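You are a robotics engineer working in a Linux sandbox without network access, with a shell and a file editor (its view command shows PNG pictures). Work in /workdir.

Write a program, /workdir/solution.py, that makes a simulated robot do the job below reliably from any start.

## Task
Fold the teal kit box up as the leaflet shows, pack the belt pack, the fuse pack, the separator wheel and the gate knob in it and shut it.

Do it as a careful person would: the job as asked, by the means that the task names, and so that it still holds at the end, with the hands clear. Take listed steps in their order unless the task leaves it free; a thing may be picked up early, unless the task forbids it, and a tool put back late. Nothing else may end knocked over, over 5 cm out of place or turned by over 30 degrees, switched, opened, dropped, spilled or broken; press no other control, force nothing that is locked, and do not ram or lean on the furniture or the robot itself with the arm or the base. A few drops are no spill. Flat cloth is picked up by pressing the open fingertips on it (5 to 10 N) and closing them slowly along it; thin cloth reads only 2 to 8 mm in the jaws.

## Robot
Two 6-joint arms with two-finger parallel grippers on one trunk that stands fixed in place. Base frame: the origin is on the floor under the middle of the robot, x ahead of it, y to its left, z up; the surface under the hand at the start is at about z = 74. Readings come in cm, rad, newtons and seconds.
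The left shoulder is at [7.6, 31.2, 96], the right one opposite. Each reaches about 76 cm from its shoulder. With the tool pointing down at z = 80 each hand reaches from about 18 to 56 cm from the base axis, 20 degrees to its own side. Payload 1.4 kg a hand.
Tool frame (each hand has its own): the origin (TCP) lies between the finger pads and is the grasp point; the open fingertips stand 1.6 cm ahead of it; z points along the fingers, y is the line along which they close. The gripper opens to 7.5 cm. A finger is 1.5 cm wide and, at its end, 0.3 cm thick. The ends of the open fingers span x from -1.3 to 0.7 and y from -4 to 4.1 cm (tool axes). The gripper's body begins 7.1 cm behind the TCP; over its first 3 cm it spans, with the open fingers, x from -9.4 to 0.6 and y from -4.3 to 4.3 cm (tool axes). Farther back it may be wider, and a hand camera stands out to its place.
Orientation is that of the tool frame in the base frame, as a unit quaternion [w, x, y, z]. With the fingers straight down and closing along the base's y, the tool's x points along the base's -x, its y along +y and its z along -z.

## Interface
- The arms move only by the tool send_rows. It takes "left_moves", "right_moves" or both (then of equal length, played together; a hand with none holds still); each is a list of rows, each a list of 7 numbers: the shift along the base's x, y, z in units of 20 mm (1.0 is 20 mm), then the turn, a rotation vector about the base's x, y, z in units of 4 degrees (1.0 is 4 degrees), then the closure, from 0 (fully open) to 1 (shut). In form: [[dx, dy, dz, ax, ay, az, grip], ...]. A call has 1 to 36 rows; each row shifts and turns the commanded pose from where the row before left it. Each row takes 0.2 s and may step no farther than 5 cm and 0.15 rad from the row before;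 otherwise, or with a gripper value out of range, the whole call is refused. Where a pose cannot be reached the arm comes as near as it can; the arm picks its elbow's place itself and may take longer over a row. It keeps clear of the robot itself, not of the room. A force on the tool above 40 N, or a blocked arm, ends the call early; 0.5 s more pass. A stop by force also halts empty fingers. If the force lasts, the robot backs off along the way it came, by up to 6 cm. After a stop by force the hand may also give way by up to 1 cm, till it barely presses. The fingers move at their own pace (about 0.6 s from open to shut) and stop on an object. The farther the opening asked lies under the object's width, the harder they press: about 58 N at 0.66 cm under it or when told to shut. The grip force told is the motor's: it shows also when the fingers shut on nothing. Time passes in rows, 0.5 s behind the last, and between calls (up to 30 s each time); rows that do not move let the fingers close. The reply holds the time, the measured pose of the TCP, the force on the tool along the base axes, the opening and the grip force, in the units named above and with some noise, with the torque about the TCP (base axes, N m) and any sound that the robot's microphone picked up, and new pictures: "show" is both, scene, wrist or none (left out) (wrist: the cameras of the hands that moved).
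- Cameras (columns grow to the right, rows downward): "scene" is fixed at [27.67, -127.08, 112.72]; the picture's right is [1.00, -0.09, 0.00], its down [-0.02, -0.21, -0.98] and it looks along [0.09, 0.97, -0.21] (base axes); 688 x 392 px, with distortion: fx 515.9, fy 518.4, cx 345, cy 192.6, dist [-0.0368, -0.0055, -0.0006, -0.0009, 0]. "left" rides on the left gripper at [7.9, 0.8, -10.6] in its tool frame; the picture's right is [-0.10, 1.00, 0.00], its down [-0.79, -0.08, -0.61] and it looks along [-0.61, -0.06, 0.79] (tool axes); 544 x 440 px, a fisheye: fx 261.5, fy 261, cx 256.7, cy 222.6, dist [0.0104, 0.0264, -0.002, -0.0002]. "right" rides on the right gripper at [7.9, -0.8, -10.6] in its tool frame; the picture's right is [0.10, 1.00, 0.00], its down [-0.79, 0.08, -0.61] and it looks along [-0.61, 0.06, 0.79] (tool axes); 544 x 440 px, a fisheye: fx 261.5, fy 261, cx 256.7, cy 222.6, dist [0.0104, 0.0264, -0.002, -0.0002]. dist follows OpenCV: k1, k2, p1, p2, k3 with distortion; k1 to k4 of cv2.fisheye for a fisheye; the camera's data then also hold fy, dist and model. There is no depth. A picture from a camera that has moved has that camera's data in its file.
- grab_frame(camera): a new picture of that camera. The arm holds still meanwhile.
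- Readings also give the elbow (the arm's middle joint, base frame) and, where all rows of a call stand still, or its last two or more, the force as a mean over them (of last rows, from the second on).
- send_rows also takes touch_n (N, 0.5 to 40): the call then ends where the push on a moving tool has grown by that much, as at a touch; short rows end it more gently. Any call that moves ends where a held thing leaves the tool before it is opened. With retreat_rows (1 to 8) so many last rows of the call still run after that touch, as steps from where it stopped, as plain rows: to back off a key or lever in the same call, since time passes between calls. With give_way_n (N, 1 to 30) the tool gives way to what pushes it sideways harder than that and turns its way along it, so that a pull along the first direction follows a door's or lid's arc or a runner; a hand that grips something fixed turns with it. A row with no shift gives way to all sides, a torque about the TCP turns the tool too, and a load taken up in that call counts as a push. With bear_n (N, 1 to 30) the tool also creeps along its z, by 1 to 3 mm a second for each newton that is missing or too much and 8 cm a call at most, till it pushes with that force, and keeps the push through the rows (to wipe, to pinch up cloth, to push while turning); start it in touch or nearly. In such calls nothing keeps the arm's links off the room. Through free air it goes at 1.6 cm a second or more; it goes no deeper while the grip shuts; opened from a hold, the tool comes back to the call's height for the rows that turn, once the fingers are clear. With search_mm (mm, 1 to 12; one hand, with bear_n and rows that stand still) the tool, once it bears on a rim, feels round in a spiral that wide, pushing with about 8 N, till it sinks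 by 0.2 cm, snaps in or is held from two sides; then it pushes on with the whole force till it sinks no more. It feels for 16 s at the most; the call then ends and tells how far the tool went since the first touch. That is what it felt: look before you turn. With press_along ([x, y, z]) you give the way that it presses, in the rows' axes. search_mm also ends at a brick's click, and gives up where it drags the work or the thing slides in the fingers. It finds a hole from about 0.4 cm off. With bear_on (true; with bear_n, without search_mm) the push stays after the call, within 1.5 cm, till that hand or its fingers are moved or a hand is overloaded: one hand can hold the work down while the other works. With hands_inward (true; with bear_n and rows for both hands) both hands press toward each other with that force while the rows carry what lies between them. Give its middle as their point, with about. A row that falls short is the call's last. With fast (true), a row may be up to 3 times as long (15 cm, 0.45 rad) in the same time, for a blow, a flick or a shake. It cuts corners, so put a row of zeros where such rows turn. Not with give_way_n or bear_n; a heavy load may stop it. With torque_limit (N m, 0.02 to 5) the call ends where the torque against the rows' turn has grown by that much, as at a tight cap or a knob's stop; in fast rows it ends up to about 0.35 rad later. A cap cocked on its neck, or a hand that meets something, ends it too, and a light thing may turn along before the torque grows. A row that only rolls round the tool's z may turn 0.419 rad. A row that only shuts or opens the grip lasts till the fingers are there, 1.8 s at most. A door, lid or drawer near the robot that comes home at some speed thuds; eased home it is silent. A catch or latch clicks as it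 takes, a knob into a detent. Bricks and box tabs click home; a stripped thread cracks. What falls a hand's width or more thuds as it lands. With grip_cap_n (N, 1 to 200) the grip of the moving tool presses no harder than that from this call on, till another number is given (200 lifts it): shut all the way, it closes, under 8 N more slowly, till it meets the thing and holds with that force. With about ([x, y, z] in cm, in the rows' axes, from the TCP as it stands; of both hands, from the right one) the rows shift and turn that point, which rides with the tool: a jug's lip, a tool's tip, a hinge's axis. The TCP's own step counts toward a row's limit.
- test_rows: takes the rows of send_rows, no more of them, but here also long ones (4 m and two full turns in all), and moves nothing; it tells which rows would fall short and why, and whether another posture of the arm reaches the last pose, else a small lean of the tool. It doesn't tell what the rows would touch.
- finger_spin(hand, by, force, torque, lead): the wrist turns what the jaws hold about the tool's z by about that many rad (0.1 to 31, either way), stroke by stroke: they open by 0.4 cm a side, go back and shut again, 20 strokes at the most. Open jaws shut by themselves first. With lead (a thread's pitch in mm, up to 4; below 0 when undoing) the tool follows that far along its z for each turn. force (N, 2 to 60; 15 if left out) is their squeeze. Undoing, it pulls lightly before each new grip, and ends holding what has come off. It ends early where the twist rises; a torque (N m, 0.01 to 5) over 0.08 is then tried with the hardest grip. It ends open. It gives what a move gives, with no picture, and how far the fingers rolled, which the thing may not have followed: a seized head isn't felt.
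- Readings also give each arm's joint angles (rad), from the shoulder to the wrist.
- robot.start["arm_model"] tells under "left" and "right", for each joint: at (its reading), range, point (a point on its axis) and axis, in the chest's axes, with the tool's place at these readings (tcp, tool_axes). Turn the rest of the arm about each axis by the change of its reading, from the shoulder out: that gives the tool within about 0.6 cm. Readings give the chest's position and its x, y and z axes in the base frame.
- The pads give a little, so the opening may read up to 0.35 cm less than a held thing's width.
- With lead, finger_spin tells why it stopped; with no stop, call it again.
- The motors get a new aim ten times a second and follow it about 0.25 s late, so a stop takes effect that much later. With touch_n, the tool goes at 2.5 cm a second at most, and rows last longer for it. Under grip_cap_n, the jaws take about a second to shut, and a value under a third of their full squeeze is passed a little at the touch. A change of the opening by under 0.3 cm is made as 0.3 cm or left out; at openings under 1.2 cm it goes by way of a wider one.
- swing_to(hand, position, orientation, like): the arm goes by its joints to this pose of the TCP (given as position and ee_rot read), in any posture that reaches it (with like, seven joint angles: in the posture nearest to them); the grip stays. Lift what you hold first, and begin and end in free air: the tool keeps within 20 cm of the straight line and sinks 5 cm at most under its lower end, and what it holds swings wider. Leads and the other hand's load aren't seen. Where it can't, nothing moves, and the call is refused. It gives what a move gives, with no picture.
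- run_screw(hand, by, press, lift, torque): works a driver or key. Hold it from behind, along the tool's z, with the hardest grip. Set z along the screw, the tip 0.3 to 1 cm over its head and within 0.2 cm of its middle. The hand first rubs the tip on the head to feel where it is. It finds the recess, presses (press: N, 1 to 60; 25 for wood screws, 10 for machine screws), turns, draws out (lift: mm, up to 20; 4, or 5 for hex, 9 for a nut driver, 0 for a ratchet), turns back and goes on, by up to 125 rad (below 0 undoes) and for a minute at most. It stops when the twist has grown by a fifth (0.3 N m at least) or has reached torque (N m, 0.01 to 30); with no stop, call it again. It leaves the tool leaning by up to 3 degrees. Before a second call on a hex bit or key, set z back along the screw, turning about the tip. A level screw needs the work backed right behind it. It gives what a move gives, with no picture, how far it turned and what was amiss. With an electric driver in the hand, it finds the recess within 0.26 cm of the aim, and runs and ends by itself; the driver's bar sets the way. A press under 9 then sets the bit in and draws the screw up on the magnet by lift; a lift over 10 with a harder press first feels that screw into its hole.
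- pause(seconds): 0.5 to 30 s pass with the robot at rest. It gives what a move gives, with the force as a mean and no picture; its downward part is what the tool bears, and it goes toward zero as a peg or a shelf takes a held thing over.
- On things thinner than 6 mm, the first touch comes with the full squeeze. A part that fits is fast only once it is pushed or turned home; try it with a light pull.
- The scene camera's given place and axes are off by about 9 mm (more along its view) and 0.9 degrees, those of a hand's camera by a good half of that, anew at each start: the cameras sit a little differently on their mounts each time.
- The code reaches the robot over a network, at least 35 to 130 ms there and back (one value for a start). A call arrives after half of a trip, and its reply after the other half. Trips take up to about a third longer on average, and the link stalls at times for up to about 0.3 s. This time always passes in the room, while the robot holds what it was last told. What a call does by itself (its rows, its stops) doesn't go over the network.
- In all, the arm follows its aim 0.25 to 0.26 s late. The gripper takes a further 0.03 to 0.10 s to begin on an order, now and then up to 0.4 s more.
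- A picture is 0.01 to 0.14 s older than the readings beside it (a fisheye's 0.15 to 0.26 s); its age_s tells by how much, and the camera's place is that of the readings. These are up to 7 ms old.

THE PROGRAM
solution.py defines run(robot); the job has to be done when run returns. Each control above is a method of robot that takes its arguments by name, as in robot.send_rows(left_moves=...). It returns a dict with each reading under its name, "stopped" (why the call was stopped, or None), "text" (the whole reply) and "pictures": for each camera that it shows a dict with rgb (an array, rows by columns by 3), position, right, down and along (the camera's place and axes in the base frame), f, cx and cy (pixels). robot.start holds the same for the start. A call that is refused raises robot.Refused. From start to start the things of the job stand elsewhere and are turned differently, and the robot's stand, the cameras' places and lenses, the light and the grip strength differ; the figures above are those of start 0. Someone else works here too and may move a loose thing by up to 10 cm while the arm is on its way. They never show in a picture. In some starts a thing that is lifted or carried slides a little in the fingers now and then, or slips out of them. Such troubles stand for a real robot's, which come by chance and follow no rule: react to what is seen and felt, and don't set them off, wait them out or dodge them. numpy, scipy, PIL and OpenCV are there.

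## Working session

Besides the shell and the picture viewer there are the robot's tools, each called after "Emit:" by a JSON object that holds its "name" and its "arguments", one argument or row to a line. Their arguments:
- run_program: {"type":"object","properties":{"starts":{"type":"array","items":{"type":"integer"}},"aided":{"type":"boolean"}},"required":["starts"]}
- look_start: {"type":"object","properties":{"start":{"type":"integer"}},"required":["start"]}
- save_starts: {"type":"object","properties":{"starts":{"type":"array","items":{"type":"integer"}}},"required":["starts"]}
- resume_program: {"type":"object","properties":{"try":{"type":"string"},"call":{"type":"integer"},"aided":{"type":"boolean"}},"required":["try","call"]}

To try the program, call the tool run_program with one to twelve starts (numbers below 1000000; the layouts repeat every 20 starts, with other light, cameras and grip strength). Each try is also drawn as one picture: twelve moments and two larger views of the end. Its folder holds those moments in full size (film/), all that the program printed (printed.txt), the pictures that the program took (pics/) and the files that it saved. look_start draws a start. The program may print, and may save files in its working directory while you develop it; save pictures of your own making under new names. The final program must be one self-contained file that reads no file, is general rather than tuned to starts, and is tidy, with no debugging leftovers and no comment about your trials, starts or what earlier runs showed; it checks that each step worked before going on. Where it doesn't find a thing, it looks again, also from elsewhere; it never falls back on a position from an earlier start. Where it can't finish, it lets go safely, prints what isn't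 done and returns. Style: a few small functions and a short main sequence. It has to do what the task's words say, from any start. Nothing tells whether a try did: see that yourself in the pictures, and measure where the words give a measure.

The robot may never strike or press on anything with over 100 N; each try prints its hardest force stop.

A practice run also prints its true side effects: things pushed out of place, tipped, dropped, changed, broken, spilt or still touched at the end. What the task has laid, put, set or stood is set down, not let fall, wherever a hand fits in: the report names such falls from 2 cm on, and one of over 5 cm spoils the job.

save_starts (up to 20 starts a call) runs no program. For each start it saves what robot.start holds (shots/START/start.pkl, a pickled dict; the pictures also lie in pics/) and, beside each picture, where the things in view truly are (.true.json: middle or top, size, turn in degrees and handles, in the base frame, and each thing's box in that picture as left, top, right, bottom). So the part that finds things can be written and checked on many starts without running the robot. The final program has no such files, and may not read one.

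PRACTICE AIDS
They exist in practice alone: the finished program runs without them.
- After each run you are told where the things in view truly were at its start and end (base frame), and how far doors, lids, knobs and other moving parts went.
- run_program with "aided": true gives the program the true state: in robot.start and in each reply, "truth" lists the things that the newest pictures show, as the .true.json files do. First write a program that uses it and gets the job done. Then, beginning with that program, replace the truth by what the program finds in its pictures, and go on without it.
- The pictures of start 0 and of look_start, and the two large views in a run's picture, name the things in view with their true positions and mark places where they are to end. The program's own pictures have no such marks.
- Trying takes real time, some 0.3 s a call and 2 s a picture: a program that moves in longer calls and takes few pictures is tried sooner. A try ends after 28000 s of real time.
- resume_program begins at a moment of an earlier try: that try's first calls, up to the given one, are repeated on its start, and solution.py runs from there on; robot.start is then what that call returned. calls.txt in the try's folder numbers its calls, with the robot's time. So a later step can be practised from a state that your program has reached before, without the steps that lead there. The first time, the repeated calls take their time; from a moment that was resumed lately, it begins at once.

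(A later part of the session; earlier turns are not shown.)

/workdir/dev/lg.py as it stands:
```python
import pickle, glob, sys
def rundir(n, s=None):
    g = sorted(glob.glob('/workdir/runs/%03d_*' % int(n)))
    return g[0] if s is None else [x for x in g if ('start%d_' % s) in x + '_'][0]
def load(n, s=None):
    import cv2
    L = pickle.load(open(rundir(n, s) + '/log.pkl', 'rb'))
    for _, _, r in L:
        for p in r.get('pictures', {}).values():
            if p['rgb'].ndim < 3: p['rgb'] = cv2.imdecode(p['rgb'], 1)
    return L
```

Emit:
{"name": "run_program", "arguments": {
  "starts": [61,69,58,50,39,48,52,43],
  "aided": true
}}

```text
start 61: the program ran to its end; ended at 1362 s after 771 calls; force stops 0; side effects: none; picture: runs/075_start61/film.png
truly, at the start (base frame, cm): teal kit box middle [36.7, 0.5, 74.1], turned 12.0 degrees; belt pack middle [51.7, 30.5, 74.9], turned 69.0 degrees; teal kit box inside top [36.7, 0.7, 74.3], turned 12.0 degrees; fuse pack middle [39.8, 43.1, 74.8], turned 15.0 degrees; separator wheel middle [57.7, -29.0, 74.9], turned 6.0 degrees; gate knob middle [45.0, -29.5, 75.0], turned -50.0 degrees; teal kit box back wall middle [34.5, 11.2, 74.1], turned to -0.0 degrees (shut 90.0, open 0.0); teal kit box lid middle [32.4, 21.4, 74.1], turned to 0.0 degrees (shut 90.0, open 0.0); teal kit box left back ear middle [22.4, 8.5, 74.1], turned to 0.0 degrees (shut 90.0, open 0.0); teal kit box left lid wing middle [21.3, 19.4, 74.1], turned to 0.0 degrees (shut 90.0, open 0.0); teal kit box left front ear middle [26.8, -12.6, 74.1], turned to -0.0 degrees (shut 90.0, open 0.0); teal kit box left side middle [24.6, -2.0, 74.1], turned to 0.0 degrees (shut 90.0, open 0.0); teal kit box right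 back ear middle [46.7, 13.5, 74.1], turned to 0.0 degrees (shut 90.0, open 0.0); teal kit box front wall middle [38.9, -10.2, 74.1], turned to -0.0 degrees (shut 90.0, open 0.0); teal kit box right lid wing middle [43.4, 24.0, 74.1], turned to 0.0 degrees (shut 90.0, open 0.0); teal kit box wall top middle [39.6, -13.2, 74.1], turned to -0.0 degrees (shut 90.0, open 0.0)
truly, at the end (base frame, cm): teal kit box wall top middle [38.3, -10.9, 79.6], turned to 91.5 degrees (shut 90.0, open 0.0); teal kit box front wall middle [38.3, -11.2, 76.9], turned to 89.5 degrees (shut 90.0, open 0.0); teal kit box inner wall middle [38.3, -10.5, 76.9], turned to 87.8 degrees (shut 90.0, open 0.0); teal kit box back wall middle [37.9, 5.2, 76.9], turned to 87.8 degrees (shut 90.0, open 0.0); teal kit box lid middle [38.1, -2.3, 79.5], turned to 93.2 degrees (shut 90.0, open 0.0); teal kit box left back ear middle [31.3, 4.7, 76.8], turned to 89.5 degrees (shut 90.0, open 0.0); teal kit box left side middle [28.5, -3.2, 76.9], turned to 91.1 degrees (shut 90.0, open 0.0); teal kit box left lid wing middle [29.2, -2.8, 77.4], turned to 96.7 degrees (shut 90.0, open 0.0); teal kit box right side middle [47.7, -2.9, 76.9], turned to 91.1 degrees (shut 90.0, open 0.0); leaflet middle [67.5, 6.8, 87.3], turned -88.0 degrees
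truly, parts that move: teal kit box back wall turns from 90 (shut) to 0 (open) degrees: -0 at the start, -0.1 to 90.5 on the way, 87.8 at the end; teal kit box lid turns from 90 (shut) to 0 (open) degrees: 0 at the start, -0.9 to 93.2 on the way, 93.2 at the end; teal kit box left back ear turns from 90 (shut) to 0 (open) degrees: 0 at the start, -62.2 to 171.1 on the way, 89.5 at the end; teal kit box left lid wing turns from 90 (shut) to 0 (open) degrees: 0 at the start, 0 to 163 on the way, 96.7 at the end; teal kit box left front ear turns from 90 (shut) to 0 (open) degrees: -0 at the start, -62.3 to 172 on the way, 89.6 at the end; teal kit box left side turns from 90 (shut) to 0 (open) degrees: 0 at the start, 0 to 156 on the way, 91.1 at the end; teal kit box right back ear turns from 90 (shut) to 0 (open) degrees: 0 at the start, -64.5 to 172 on the way, 89.5 at the end; teal kit box front wall turns from 90 (shut) to 0 (open) degrees: -0 at the start, -0.1 to 90.5 on the way, 89.5 at the end
DONE

start 69: the program ran to its end; ended at 1287 s after 745 calls; force stops 0; side effects: none; picture: runs/075_start69/film.png
truly, at the start (base frame, cm): teal kit box middle [38.0, -16.5, 74.1], turned -13.0 degrees; belt pack middle [48.9, 34.6, 74.9], turned 18.0 degrees; teal kit box inside top [38.0, -16.3, 74.3], turned -13.0 degrees; fuse pack middle [53.9, 21.5, 74.8], turned -39.0 degrees; separator wheel middle [52.8, -37.4, 74.9], turned 161.0 degrees; gate knob middle [45.6, -39.3, 75.0], turned 97.0 degrees; teal kit box inner wall middle [34.2, -33.1, 74.1], turned to -0.0 degrees (shut 90.0, open 0.0); teal kit box wall top middle [34.9, -30.2, 74.1], turned to -0.0 degrees (shut 90.0, open 0.0); teal kit box front wall middle [35.5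, -27.2, 74.1], turned to -0.0 degrees (shut 90.0, open 0.0); teal kit box lid flap middle [45.0, 14.0, 74.1], turned to 0.0 degrees (shut 90.0, open 0.0); teal kit box left front ear middle [23.5, -24.2, 74.1], turned to -0.0 degrees (shut 90.0, open 0.0); teal kit box left lid wing middle [31.8, 7.2, 74.1], turned to 0.0 degrees (shut 90.0, open 0.0); teal kit box right front ear middle [47.7, -29.8, 74.1], turned to -0.0 degrees (shut 90.0, open 0.0)
truly, at the end (base frame, cm): teal kit box wall top middle [37.0, -12.3, 79.7], turned to 88.9 degrees (shut 90.0, open 0.0); teal kit box front wall middle [37.0, -12.6, 76.9], turned to 89.5 degrees (shut 90.0, open 0.0); teal kit box inner wall middle [37.0, -11.9, 77.0], turned to 90.4 degrees (shut 90.0, open 0.0); teal kit box lid flap middle [37.0, -11.5, 77.4], turned to 87.6 degrees (shut 90.0, open 0.0); teal kit box back wall middle [36.8, 3.8, 76.9], turned to 87.7 degrees (shut 90.0, open 0.0); teal kit box lid middle [36.9, -3.7, 79.7], turned to 92.1 degrees (shut 90.0, open 0.0); teal kit box left back ear middle [30.2, 3.4, 76.8], turned to 89.5 degrees (shut 90.0, open 0.0); teal kit box left lid wing middle [28.0, -4.1, 77.6], turned to 96.6 degrees (shut 90.0, open 0.0); teal kit box left side middle [27.3, -4.5, 76.9], turned to 91.2 degrees (shut 90.0, open 0.0); teal kit box right side middle [46.5, -4.4, 76.9], turned to 91.2 degrees (shut 90.0, open 0.0); leaflet middle [70.9, -16.2, 87.3], turned -89.0 degrees
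truly, parts that move: teal kit box inner wall turns from 90 (shut) to 0 (open) degrees: -0 at the start, -0 to 114.8 on the way, 90.4 at the end; teal kit box wall top turns from 90 (shut) to 0 (open) degrees: -0 at the start, -0.4 to 97.6 on the way, 88.9 at the end; teal kit box front wall turns from 90 (shut) to 0 (open) degrees: -0 at the start, -0.1 to 90.5 on the way, 89.5 at the end; teal kit box lid flap turns from 90 (shut) to 0 (open) degrees: 0 at the start, 0 to 109.1 on the way, 87.6 at the end; teal kit box left front ear turns from 90 (shut) to 0 (open) degrees: -0 at the start, -62.5 to 172 on the way, 89.6 at the end; teal kit box left lid wing turns from 90 (shut) to 0 (open) degrees: 0 at the start, 0 to 162.9 on the way, 96.6 at the end; teal kit box right front ear turns from 90 (shut) to 0 (open) degrees: -0 at the start, -70.2 to 172 on the way, 89.6 at the end; teal kit box right side turns from 90 (shut) to 0 (open) degrees: 0 at the start, 0 to 158.4 on the way, 91.2 at the end
DONE

start 58: the program ran to its end; ended at 1379 s after 784 calls; force stops 0; side effects: none; picture: runs/075_start58/film.png
truly, at the start (base frame, cm): teal kit box middle [33.5, -0.5, 74.1], turned -16.0 degrees; belt pack middle [52.2, 43.9, 74.9], turned 70.0 degrees; teal kit box inside top [33.6, -0.4, 74.3], turned -16.0 degrees; fuse pack middle [32.3, 43.9, 74.8], turned -49.0 degrees; separator wheel middle [44.5, -38.2, 74.9], turned 119.0 degrees; gate knob middle [47.8, -25.9, 75.0], turned 160.0 degrees; teal kit box front wall middle [30.5, -11.0, 74.1], turned to -0.0 degrees (shut 90.0, open 0.0); teal kit box wall top middle [29.7, -14.0, 74.1], turned to -0.0 degrees (shut 90.0, open 0.0); teal kit box left front ear middle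 [18.7, -7.5, 74.1], turned to -0.0 degrees (shut 90.0, open 0.0); teal kit box inner wall middle [28.9, -16.9, 74.1], turned to -0.0 degrees (shut 90.0, open 0.0); teal kit box left side middle [21.6, 2.9, 74.1], turned to -0.0 degrees (shut 90.0, open 0.0); teal kit box right front ear middle [42.5, -14.2, 74.1], turned to -0.0 degrees (shut 90.0, open 0.0); teal kit box right side middle [45.5, -3.9, 74.1], turned to 0.0 degrees (shut 90.0, open 0.0); teal kit box back wall middle [36.5, 10.0, 74.1], turned to -0.0 degrees (shut 90.0, open 0.0); teal kit box lid flap middle [42.0, 29.6, 74.1], turned to 0.0 degrees (shut 90.0, open 0.0); teal kit box left back ear middle [24.5, 13.2, 74.1], turned to 0.0 degrees (shut 90.0, open 0.0)
truly, at the end (base frame, cm): teal kit box wall top middle [37.9, -11.9, 79.7], turned to 88.9 degrees (shut 90.0, open 0.0); teal kit box front wall middle [37.9, -12.2, 76.9], turned to 89.5 degrees (shut 90.0, open 0.0); teal kit box inner wall middle [37.9, -11.5, 77.0], turned to 90.3 degrees (shut 90.0, open 0.0); teal kit box back wall middle [37.9, 4.2, 76.9], turned to 87.8 degrees (shut 90.0, open 0.0); teal kit box lid middle [37.9, -3.3, 79.6], turned to 92.8 degrees (shut 90.0, open 0.0); teal kit box left back ear middle [31.2, 3.8, 76.9], turned to 89.5 degrees (shut 90.0, open 0.0); teal kit box left lid wing middle [29.0, -3.6, 77.5], turned to 97.1 degrees (shut 90.0, open 0.0); teal kit box left side middle [28.2, -4.0, 76.9], turned to 89.4 degrees (shut 90.0, open 0.0); teal kit box right side middle [47.5, -4.0, 76.9], turned to 91.1 degrees (shut 90.0, open 0.0)
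truly, parts that move: teal kit box front wall turns from 90 (shut) to 0 (open) degrees: -0 at the start, -0.2 to 90.5 on the way, 89.5 at the end; teal kit box wall top turns from 90 (shut) to 0 (open) degrees: -0 at the start, -0.4 to 97.3 on the way, 88.9 at the end; teal kit box left front ear turns from 90 (shut) to 0 (open) degrees: -0 at the start, -18.9 to 171.2 on the way, 89.6 at the end; teal kit box inner wall turns from 90 (shut) to 0 (open) degrees: -0 at the start, -0 to 109.1 on the way, 90.3 at the end; teal kit box left side turns from 90 (shut) to 0 (open) degrees: -0 at the start, -0 to 143.1 on the way, 89.4 at the end; teal kit box right front ear turns from 90 (shut) to 0 (open) degrees: -0 at the start, -60.4 to 172 on the way, 89.6 at the end; teal kit box right side turns from 90 (shut) to 0 (open) degrees: 0 at the start, 0 to 155.4 on the way, 91.1 at the end; teal kit box back wall turns from 90 (shut) to 0 (open) degrees: -0 at the start, -0.2 to 90.5 on the way, 87.8 at the end
Again: the finger slipped off the card's edge.
DONE

start 50: the program ran to its end; ended at 1613 s after 914 calls; force stops 0; side effects: none; picture: runs/075_start50/film.png
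truly, at the start (base frame, cm): teal kit box middle [47.8, 1.0, 74.1], turned 16.0 degrees; belt pack middle [67.3, 29.4, 74.9], turned 149.0 degrees; teal kit box inside top [47.8, 1.1, 74.3], turned 16.0 degrees; fuse pack middle [45.1, 40.4, 74.8], turned 40.0 degrees; separator wheel middle [40.0, -41.3, 74.9], turned -16.0 degrees; gate knob middle [46.2, -29.6, 75.0], turned -157.0 degrees; teal kit box left back ear middle [32.9, 7.9, 74.1], turned to 0.0 degrees (shut 90.0, open 0.0); teal kit box left lid wing middle [30.9, 18.6, 74.1], turned to 0.0 degrees (shut 90.0, open 0.0); teal kit box back wall middle [44.8, 11.5, 74.1], turned to -0.0 degrees (shut 90.0, open 0.0); teal kit box lid middle [41.9, 21.5, 74.1], turned to 0.0 degrees (shut 90.0, open 0.0); teal kit box left side middle [35.9, -2.5, 74.1], turned to 0.0 degrees (shut 90.0, open 0.0); teal kit box left front ear middle [38.9, -12.8, 74.1], turned to -0.0 degrees (shut 90.0, open 0.0); teal kit box lid flap middle [39.1, 31.0, 74.1], turned to 0.0 degrees (shut 90.0, open 0.0); teal kit box right lid wing middle [52.7, 25.0, 74.1], turned to 0.0 degrees (shut 90.0, open 0.0); teal kit box right back ear middle [56.8, 14.8, 74.1], turned to 0.0 degrees (shut 90.0, open 0.0); teal kit box front wall middle [50.9, -9.5, 74.1], turned to -0.0 degrees (shut 90.0, open 0.0)
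truly, at the end (base frame, cm): teal kit box wall top middle [39.3, -11.8, 79.7], turned to 89.0 degrees (shut 90.0, open 0.0); teal kit box front wall middle [39.3, -12.2, 76.9], turned to 89.5 degrees (shut 90.0, open 0.0); teal kit box left front ear middle [32.5, -11.9, 76.9], turned to 89.6 degrees (shut 90.0, open 0.0); teal kit box inner wall middle [39.3, -11.5, 77.0], turned to 90.2 degrees (shut 90.0, open 0.0); teal kit box lid flap middle [39.3, -11.0, 77.3], turned to 87.2 degrees (shut 90.0, open 0.0); teal kit box back wall middle [39.2, 4.3, 76.9], turned to 87.8 degrees (shut 90.0, open 0.0); teal kit box lid middle [39.2, -3.3, 79.6], turned to 92.5 degrees (shut 90.0, open 0.0); teal kit box left back ear middle [32.4, 3.8, 76.9], turned to 89.5 degrees (shut 90.0, open 0.0); teal kit box left lid wing middle [30.3, -3.7, 77.5], turned to 98.4 degrees (shut 90.0, open 0.0); teal kit box left side middle [29.5, -4.1, 76.9], turned to 89.3 degrees (shut 90.0, open 0.0); teal kit box right side middle [48.9, -3.9, 76.9], turned to 89.4 degrees (shut 90.0, open 0.0)
truly, parts that move: teal kit box left back ear turns from 90 (shut) to 0 (open) degrees: 0 at the start, -35.7 to 172 on the way, 89.5 at the end; teal kit box left lid wing turns from 90 (shut) to 0 (open) degrees: 0 at the start, 0 to 166.1 on the way, 98.4 at the end; teal kit box back wall turns from 90 (shut) to 0 (open) degrees: -0 at the start, -0.1 to 90.5 on the way, 87.8 at the end; teal kit box lid turns from 90 (shut) to 0 (open) degrees: 0 at the start, -0.4 to 92.5 on the way, 92.5 at the end; teal kit box left side turns from 90 (shut) to 0 (open) degrees: 0 at the start, 0 to 148.7 on the way, 89.3 at the end; teal kit box left front ear turns from 90 (shut) to 0 (open)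 degrees: -0 at the start, -35.7 to 172 on the way, 89.6 at the end; teal kit box lid flap turns from 90 (shut) to 0 (open) degrees: 0 at the start, 0 to 106.2 on the way, 87.2 at the end; teal kit box right lid wing turns from 90 (shut) to 0 (open) degrees: 0 at the start, 0 to 169.9 on the way, 101.1 at the end
DONE

start 39: the program ran to its end; ended at 1257 s after 736 calls; force stops 0; side effects: none; picture: runs/075_start39/film.png
truly, at the start (base frame, cm): teal kit box middle [38.2, -8.0, 74.1], turned 26.0 degrees; belt pack middle [63.0, 31.0, 74.9], turned 126.0 degrees; teal kit box inside top [38.1, -7.9, 74.3], turned 26.0 degrees; fuse pack middle [40.2, 31.7, 74.8], turned 153.0 degrees; separator wheel middle [60.5, -23.9, 74.9], turned 66.0 degrees; gate knob middle [27.9, -30.9, 75.0], turned 90.0 degrees; teal kit box lid middle [29.0, 11.2, 74.1], turned to -0.0 degrees (shut 90.0, open 0.0); teal kit box right lid wing middle [39.1, 16.4, 74.1], turned to 0.0 degrees (shut 90.0, open 0.0); teal kit box back wall middle [33.5, 1.8, 74.1], turned to -0.0 degrees (shut 90.0, open 0.0); teal kit box lid flap middle [24.7, 20.2, 74.1], turned to 0.0 degrees (shut 90.0, open 0.0); teal kit box left side middle [27.0, -13.4, 74.1], turned to 0.0 degrees (shut 90.0, open 0.0); teal kit box right back ear middle [44.8, 7.0, 74.1], turned to 0.0 degrees (shut 90.0, open 0.0); teal kit box left lid wing middle [18.6, 6.6, 74.1], turned to 0.0 degrees (shut 90.0, open 0.0); teal kit box left front ear middle [31.7, -23.1, 74.1], turned to -0.0 degrees (shut 90.0, open 0.0); teal kit box left back ear middle [22.4, -3.7, 74.1], turned to 0.0 degrees (shut 90.0, open 0.0); teal kit box front wall middle [42.9, -17.9, 74.1], turned to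 -0.0 degrees (shut 90.0, open 0.0)
truly, at the end (base frame, cm): teal kit box middle [39.0, -3.8, 74.1], turned 1.0 degrees; teal kit box wall top middle [39.1, -11.6, 79.7], turned to 87.3 degrees (shut 90.0, open 0.0); teal kit box front wall middle [39.1, -11.9, 76.9], turned to 89.5 degrees (shut 90.0, open 0.0); teal kit box inner wall middle [39.1, -11.2, 77.0], turned to 92.0 degrees (shut 90.0, open 0.0); teal kit box left front ear middle [32.4, -11.7, 76.9], turned to 89.6 degrees (shut 90.0, open 0.0); teal kit box back wall middle [38.8, 4.5, 76.9], turned to 87.8 degrees (shut 90.0, open 0.0); teal kit box lid middle [39.0, -3.1, 79.6], turned to 92.8 degrees (shut 90.0, open 0.0); teal kit box left back ear middle [32.1, 4.0, 76.9], turned to 89.6 degrees (shut 90.0, open 0.0); teal kit box left lid wing middle [30.1, -3.5, 77.5], turned to 97.7 degrees (shut 90.0, open 0.0); teal kit box left side middle [29.3, -3.9, 76.9], turned to 89.4 degrees (shut 90.0, open 0.0); teal kit box right side middle [48.7, -3.6, 76.9], turned to 89.4 degrees (shut 90.0, open 0.0)
truly, parts that move: teal kit box lid turns from 90 (shut) to 0 (open) degrees: -0 at the start, -0.5 to 92.8 on the way, 92.8 at the end; teal kit box right lid wing turns from 90 (shut) to 0 (open) degrees: 0 at the start, 0 to 169 on the way, 100.7 at the end; teal kit box back wall turns from 90 (shut) to 0 (open) degrees: -0 at the start, -0.1 to 90.5 on the way, 87.8 at the end; teal kit box lid flap turns from 90 (shut) to 0 (open) degrees: 0 at the start, 0 to 106.5 on the way, 87 at the end; teal kit box left side turns from 90 (shut) to 0 (open) degrees: 0 at the start, 0 to 144 on the way, 89.4 at the end; teal kit box right back ear turns from 90 (shut) to 0 (open) degrees: 0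 at the start, -28.5 to 172 on the way, 89.4 at the end; teal kit box left lid wing turns from 90 (shut) to 0 (open) degrees: 0 at the start, 0 to 165 on the way, 97.7 at the end; teal kit box left front ear turns from 90 (shut) to 0 (open) degrees: -0 at the start, -21.3 to 172 on the way, 89.6 at the end
DONE

start 48: the program ran to its end; ended at 1315 s after 764 calls; force stops 0; side effects: none; picture: runs/075_start48/film.png
truly, at the start (base frame, cm): teal kit box middle [38.4, -5.7, 74.1], turned -29.0 degrees; belt pack middle [60.4, 36.0, 74.9], turned -36.0 degrees; teal kit box inside top [38.5, -5.5, 74.3], turned -29.0 degrees; fuse pack middle [26.3, 33.5, 74.8], turned -52.0 degrees; separator wheel middle [54.7, -33.8, 74.9], turned -30.0 degrees; gate knob middle [33.2, -31.9, 75.0], turned 153.0 degrees; teal kit box left back ear middle [32.7, 9.7, 74.1], turned to 0.0 degrees (shut 90.0, open 0.0); teal kit box front wall middle [33.2, -15.3, 74.1], turned to -0.0 degrees (shut 90.0, open 0.0); teal kit box wall top middle [31.7, -18.0, 74.1], turned to -0.0 degrees (shut 90.0, open 0.0); teal kit box inner wall middle [30.2, -20.7, 74.1], turned to -0.0 degrees (shut 90.0, open 0.0); teal kit box right front ear middle [44.1, -21.1, 74.1], turned to -0.0 degrees (shut 90.0, open 0.0); teal kit box left lid wing middle [38.9, 18.8, 74.1], turned to 0.0 degrees (shut 90.0, open 0.0); teal kit box left side middle [27.5, 0.3, 74.1], turned to 0.0 degrees (shut 90.0, open 0.0); teal kit box back wall middle [43.6, 3.9, 74.1], turned to -0.0 degrees (shut 90.0, open 0.0); teal kit box left front ear middle [22.4, -9.2, 74.1], turned to -0.0 degrees (shut 90.0, open 0.0); teal kit box right side middle [49.3, -11.7, 74.1], turned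 to 0.0 degrees (shut 90.0, open 0.0)
truly, at the end (base frame, cm): teal kit box wall top middle [37.1, -11.8, 79.7], turned to 89.1 degrees (shut 90.0, open 0.0); teal kit box front wall middle [37.1, -12.1, 76.9], turned to 89.5 degrees (shut 90.0, open 0.0); teal kit box inner wall middle [37.1, -11.4, 77.0], turned to 90.1 degrees (shut 90.0, open 0.0); teal kit box left front ear middle [30.3, -11.8, 76.9], turned to 89.6 degrees (shut 90.0, open 0.0); teal kit box back wall middle [36.9, 4.4, 76.9], turned to 87.8 degrees (shut 90.0, open 0.0); teal kit box lid middle [37.0, -3.2, 79.5], turned to 93.0 degrees (shut 90.0, open 0.0); teal kit box left back ear middle [30.2, 3.9, 76.9], turned to 89.5 degrees (shut 90.0, open 0.0); teal kit box left lid wing middle [28.1, -3.6, 77.4], turned to 97.8 degrees (shut 90.0, open 0.0); teal kit box left side middle [27.3, -4.0, 76.9], turned to 89.4 degrees (shut 90.0, open 0.0); teal kit box right side middle [46.6, -3.8, 76.9], turned to 91.2 degrees (shut 90.0, open 0.0); leaflet middle [77.0, -14.5, 87.3], turned -91.0 degrees
truly, parts that move: teal kit box left back ear turns from 90 (shut) to 0 (open) degrees: 0 at the start, -27.9 to 170.8 on the way, 89.5 at the end; teal kit box front wall turns from 90 (shut) to 0 (open) degrees: -0 at the start, -0.1 to 90.5 on the way, 89.5 at the end; teal kit box wall top turns from 90 (shut) to 0 (open) degrees: -0 at the start, -0.3 to 97.4 on the way, 89.1 at the end; teal kit box inner wall turns from 90 (shut) to 0 (open) degrees: -0 at the start, -0 to 111.1 on the way, 90.1 at the end; teal kit box right front ear turns from 90 (shut) to 0 (open) degrees: -0 at the start, -70.5 to 172 on the way, 89.6 at the end; teal kit box left lid wing turns from 90 (shut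) to 0 (open) degrees: 0 at the start, 0 to 165.4 on the way, 97.8 at the end; teal kit box left side turns from 90 (shut) to 0 (open) degrees: 0 at the start, 0 to 146.6 on the way, 89.4 at the end; teal kit box back wall turns from 90 (shut) to 0 (open) degrees: -0 at the start, -0.1 to 90.5 on the way, 87.8 at the end
DONE

start 52: the program ran to its end; ended at 1292 s after 751 calls; force stops 0; side effects: none; picture: runs/075_start52/film.png
truly, at the start (base frame, cm): teal kit box middle [45.2, -8.7, 74.1], turned -13.0 degrees; belt pack middle [60.1, 34.1, 74.9], turned 98.0 degrees; teal kit box inside top [45.2, -8.5, 74.3], turned -13.0 degrees; fuse pack middle [40.5, 32.1, 74.8], turned 124.0 degrees; separator wheel middle [51.0, -43.0, 74.9], turned -112.0 degrees; gate knob middle [56.8, -30.3, 75.0], turned -96.0 degrees; teal kit box left front ear middle [30.7, -16.3, 74.1], turned to -0.0 degrees (shut 90.0, open 0.0); teal kit box wall top middle [42.0, -22.3, 74.1], turned to -0.0 degrees (shut 90.0, open 0.0); teal kit box inner wall middle [41.3, -25.3, 74.1], turned to -0.0 degrees (shut 90.0, open 0.0); teal kit box front wall middle [42.7, -19.3, 74.1], turned to -0.0 degrees (shut 90.0, open 0.0); teal kit box left side middle [33.1, -5.8, 74.1], turned to 0.0 degrees (shut 90.0, open 0.0); teal kit box left back ear middle [35.6, 4.6, 74.1], turned to 0.0 degrees (shut 90.0, open 0.0); teal kit box left lid wing middle [39.2, 15.0, 74.1], turned to 0.0 degrees (shut 90.0, open 0.0); teal kit box right front ear middle [54.8, -22.0, 74.1], turned to -0.0 degrees (shut 90.0, open 0.0); teal kit box back wall middle [47.7, 1.9, 74.1], turned to -0.0 degrees (shut 90.0, open 0.0); teal kit box lid middle [50.1, 12.1,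 74.1], turned to 0.0 degrees (shut 90.0, open 0.0)
truly, at the end (base frame, cm): teal kit box middle [38.3, -3.1, 74.1], turned 2.0 degrees; teal kit box wall top middle [38.5, -11.0, 79.7], turned to 89.7 degrees (shut 90.0, open 0.0); teal kit box front wall middle [38.5, -11.3, 76.9], turned to 89.5 degrees (shut 90.0, open 0.0); teal kit box left front ear middle [31.7, -11.2, 76.9], turned to 89.6 degrees (shut 90.0, open 0.0); teal kit box inner wall middle [38.5, -10.6, 76.9], turned to 89.5 degrees (shut 90.0, open 0.0); teal kit box back wall middle [38.0, 5.1, 76.9], turned to 87.8 degrees (shut 90.0, open 0.0); teal kit box lid middle [38.2, -2.4, 79.5], turned to 93.0 degrees (shut 90.0, open 0.0); teal kit box left back ear middle [31.3, 4.5, 76.9], turned to 89.5 degrees (shut 90.0, open 0.0); teal kit box left side middle [28.6, -3.4, 76.9], turned to 89.4 degrees (shut 90.0, open 0.0); teal kit box left lid wing middle [29.3, -3.0, 77.4], turned to 96.5 degrees (shut 90.0, open 0.0); teal kit box right side middle [47.9, -2.9, 76.9], turned to 91.0 degrees (shut 90.0, open 0.0)
truly, parts that move: teal kit box left front ear turns from 90 (shut) to 0 (open) degrees: -0 at the start, -25.9 to 172 on the way, 89.6 at the end; teal kit box wall top turns from 90 (shut) to 0 (open) degrees: -0 at the start, -0.3 to 97.4 on the way, 89.7 at the end; teal kit box inner wall turns from 90 (shut) to 0 (open) degrees: -0 at the start, -0 to 109.6 on the way, 89.5 at the end; teal kit box front wall turns from 90 (shut) to 0 (open) degrees: -0 at the start, -0.2 to 90.5 on the way, 89.5 at the end; teal kit box left side turns from 90 (shut) to 0 (open) degrees: 0 at the start, 0 to 145.6 on the way, 89.4 at the end; teal kit box left back ear turns from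 90 (shut) to 0 (open) degrees: 0 at the start, -25.8 to 171.7 on the way, 89.5 at the end; teal kit box left lid wing turns from 90 (shut) to 0 (open) degrees: 0 at the start, 0 to 163.2 on the way, 96.5 at the end; teal kit box right front ear turns from 90 (shut) to 0 (open) degrees: -0 at the start, -60.4 to 172 on the way, 89.6 at the end
Again: the gate knob is not where it was.
DONE

start 43: the program ran to its end; ended at 1228 s after 726 calls; force stops 0; side effects: none; picture: runs/075_start43/film.png
truly, at the start (base frame, cm): teal kit box middle [35.6, -0.3, 74.1], turned 27.0 degrees; belt pack middle [46.9, 33.4, 74.9], turned -13.0 degrees; teal kit box inside top [35.6, -0.2, 74.3], turned 27.0 degrees; fuse pack middle [35.1, 34.2, 74.8], turned 138.0 degrees; separator wheel middle [45.6, -25.7, 74.9], turned 168.0 degrees; gate knob middle [46.0, -36.8, 75.0], turned -47.0 degrees; teal kit box left front ear middle [29.5, -15.5, 74.1], turned to -0.0 degrees (shut 90.0, open 0.0); teal kit box front wall middle [40.6, -10.1, 74.1], turned to -0.0 degrees (shut 90.0, open 0.0); teal kit box left side middle [24.6, -5.9, 74.1], turned to 0.0 degrees (shut 90.0, open 0.0); teal kit box wall top middle [42.0, -12.8, 74.1], turned to -0.0 degrees (shut 90.0, open 0.0); teal kit box inner wall middle [43.4, -15.5, 74.1], turned to -0.0 degrees (shut 90.0, open 0.0); teal kit box lid middle [26.0, 18.7, 74.1], turned to -0.0 degrees (shut 90.0, open 0.0); teal kit box back wall middle [30.7, 9.4, 74.1], turned to -0.0 degrees (shut 90.0, open 0.0); teal kit box left back ear middle [19.7, 3.7, 74.1], turned to 0.0 degrees (shut 90.0, open 0.0); teal kit box right lid wing middle [35.9, 24.1, 74.1], turned to 0.0 degrees (shut 90.0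, open 0.0); teal kit box right front ear middle [51.6, -4.3, 74.1], turned to -0.0 degrees (shut 90.0, open 0.0)
truly, at the end (base frame, cm): teal kit box wall top middle [39.3, -11.9, 79.7], turned to 87.9 degrees (shut 90.0, open 0.0); teal kit box front wall middle [39.3, -12.3, 76.9], turned to 89.5 degrees (shut 90.0, open 0.0); teal kit box inner wall middle [39.3, -11.6, 77.0], turned to 91.3 degrees (shut 90.0, open 0.0); teal kit box back wall middle [39.1, 4.2, 76.9], turned to 87.8 degrees (shut 90.0, open 0.0); teal kit box lid middle [39.2, -3.4, 79.5], turned to 93.0 degrees (shut 90.0, open 0.0); teal kit box left back ear middle [32.4, 3.7, 76.9], turned to 89.6 degrees (shut 90.0, open 0.0); teal kit box left side middle [29.5, -4.2, 76.9], turned to 89.4 degrees (shut 90.0, open 0.0); teal kit box left lid wing middle [30.2, -3.8, 77.4], turned to 96.0 degrees (shut 90.0, open 0.0); teal kit box right side middle [48.9, -4.0, 76.9], turned to 89.4 degrees (shut 90.0, open 0.0); leaflet middle [67.8, 10.2, 87.3], turned -92.0 degrees
truly, parts that move: teal kit box left front ear turns from 90 (shut) to 0 (open) degrees: -0 at the start, -27.9 to 172 on the way, 89.6 at the end; teal kit box front wall turns from 90 (shut) to 0 (open) degrees: -0 at the start, -0 to 90.5 on the way, 89.5 at the end; teal kit box left side turns from 90 (shut) to 0 (open) degrees: 0 at the start, 0 to 146.9 on the way, 89.4 at the end; teal kit box wall top turns from 90 (shut) to 0 (open) degrees: -0 at the start, -0.3 to 97.1 on the way, 87.9 at the end; teal kit box inner wall turns from 90 (shut) to 0 (open) degrees: -0 at the start, -0 to 111.9 on the way, 91.3 at the end; teal kit box lid turns from 90 (shut) to 0 (open) degrees: -0 at the start, -0.6 to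 93 on the way, 93 at the end; teal kit box back wall turns from 90 (shut) to 0 (open) degrees: -0 at the start, -0.1 to 90.5 on the way, 87.8 at the end; teal kit box left back ear turns from 90 (shut) to 0 (open) degrees: 0 at the start, -27.9 to 171.9 on the way, 89.6 at the end
DONE
```

```bash
cd /workdir; ls runs/075_start43 runs/075_start43/film; ls *.png /tmp/*.png dev/*.png 2>/dev/null; grep -rl leaflet dev/*.py | head
```

```text
runs/075_start43:
calls.txt
film
film.png
log.pkl
marks.pkl
out.txt
pics
printed.txt
solution.py

runs/075_start43/film:
00_0s.png
01_42s.png
02_89s.png
03_131s.png
04_205s.png
05_288s.png
06_455s.png
07_628s.png
08_775s.png
09_907s.png
10_1123s.png
11_1228s.png
/tmp/a.png
dev/e1.py
dev/p4_bench.py
dev/p8_main.py
```

View /workdir/runs/075_start43/film.png

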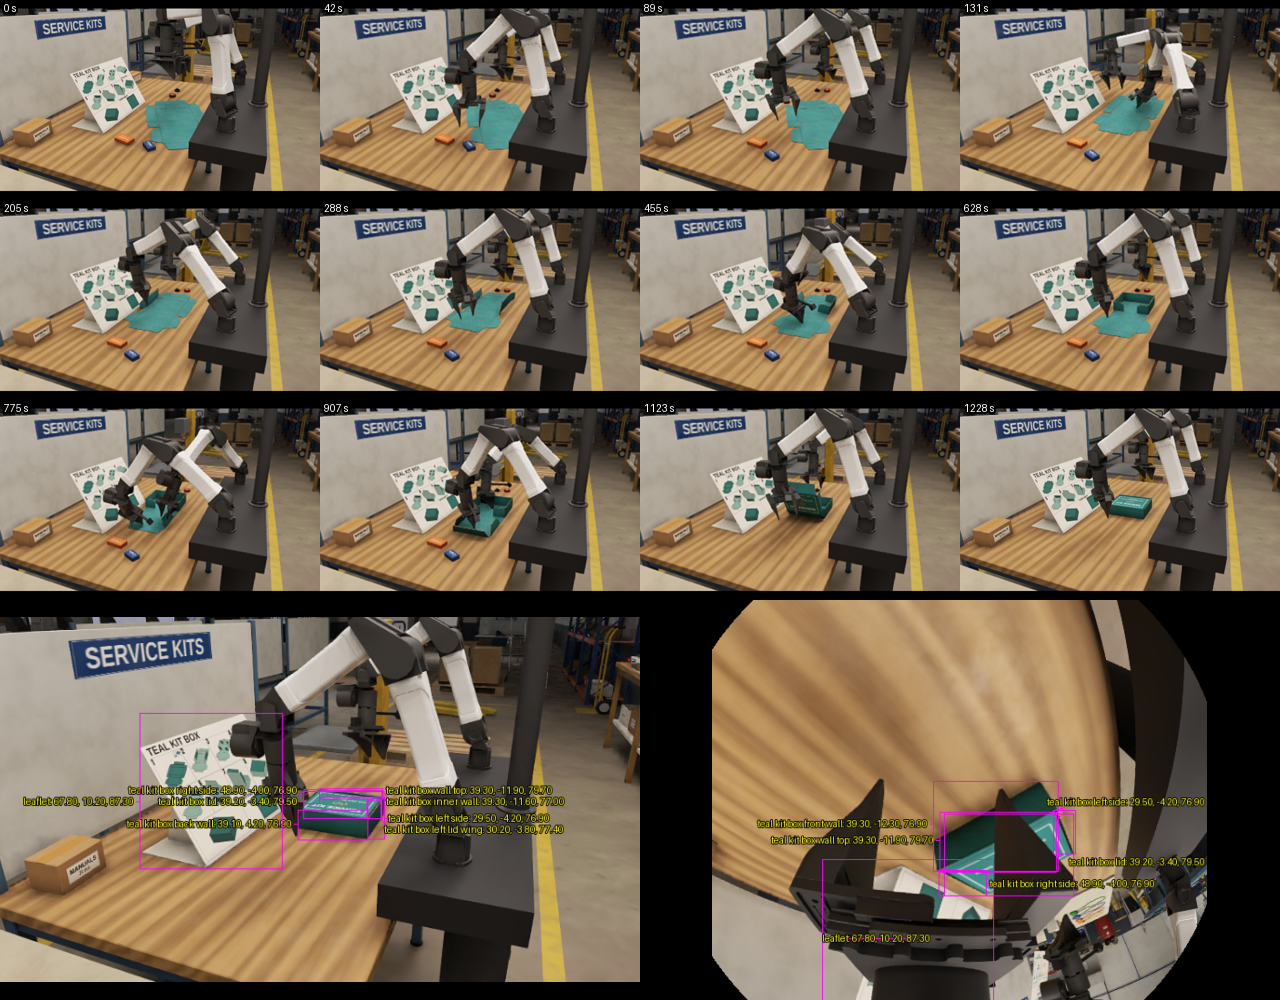

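```bash
cd /workdir/dev; wc -l p*.py dbg.py; cat mk.py; cat all.py | head -30
```

```text
  258 p1_geometry.py
  217 p2_belief.py
  205 p3_rig.py
  131 p4_bench.py
  208 p5_things.py
  367 p6_fold.py
  120 p7_lid.py
   46 p8_main.py
  119 dbg.py
 1671 total
#!/usr/bin/env python3
"""mk.py experiment.py [run mark]"""
import sys, glob, pickle, os, re
os.chdir('/workdir/dev')
from lg import rundir
src=''.join(open(f).read() for f in sorted(glob.glob('p[0-8]_*.py')))+open('dbg.py').read()+'\n\n'+open(sys.argv[1]).read()
state=None
if len(sys.argv)>2:
    a=sys.argv[2].split(':'); d=rundir(a[0], int(a[1]) if len(a)>1 else None)
    state=pickle.load(open(d+'/marks.pkl','rb'))[sys.argv[3]]; print('resume',os.path.basename(d),state['n'])
import base64,zlib
src+='\nSTATE = '+repr(state and base64.b64encode(zlib.compress(pickle.dumps(state))).decode())+'\n'
compile(src,'solution.py','exec')
open('/workdir/solution.py','w').write(src)
main = job
```

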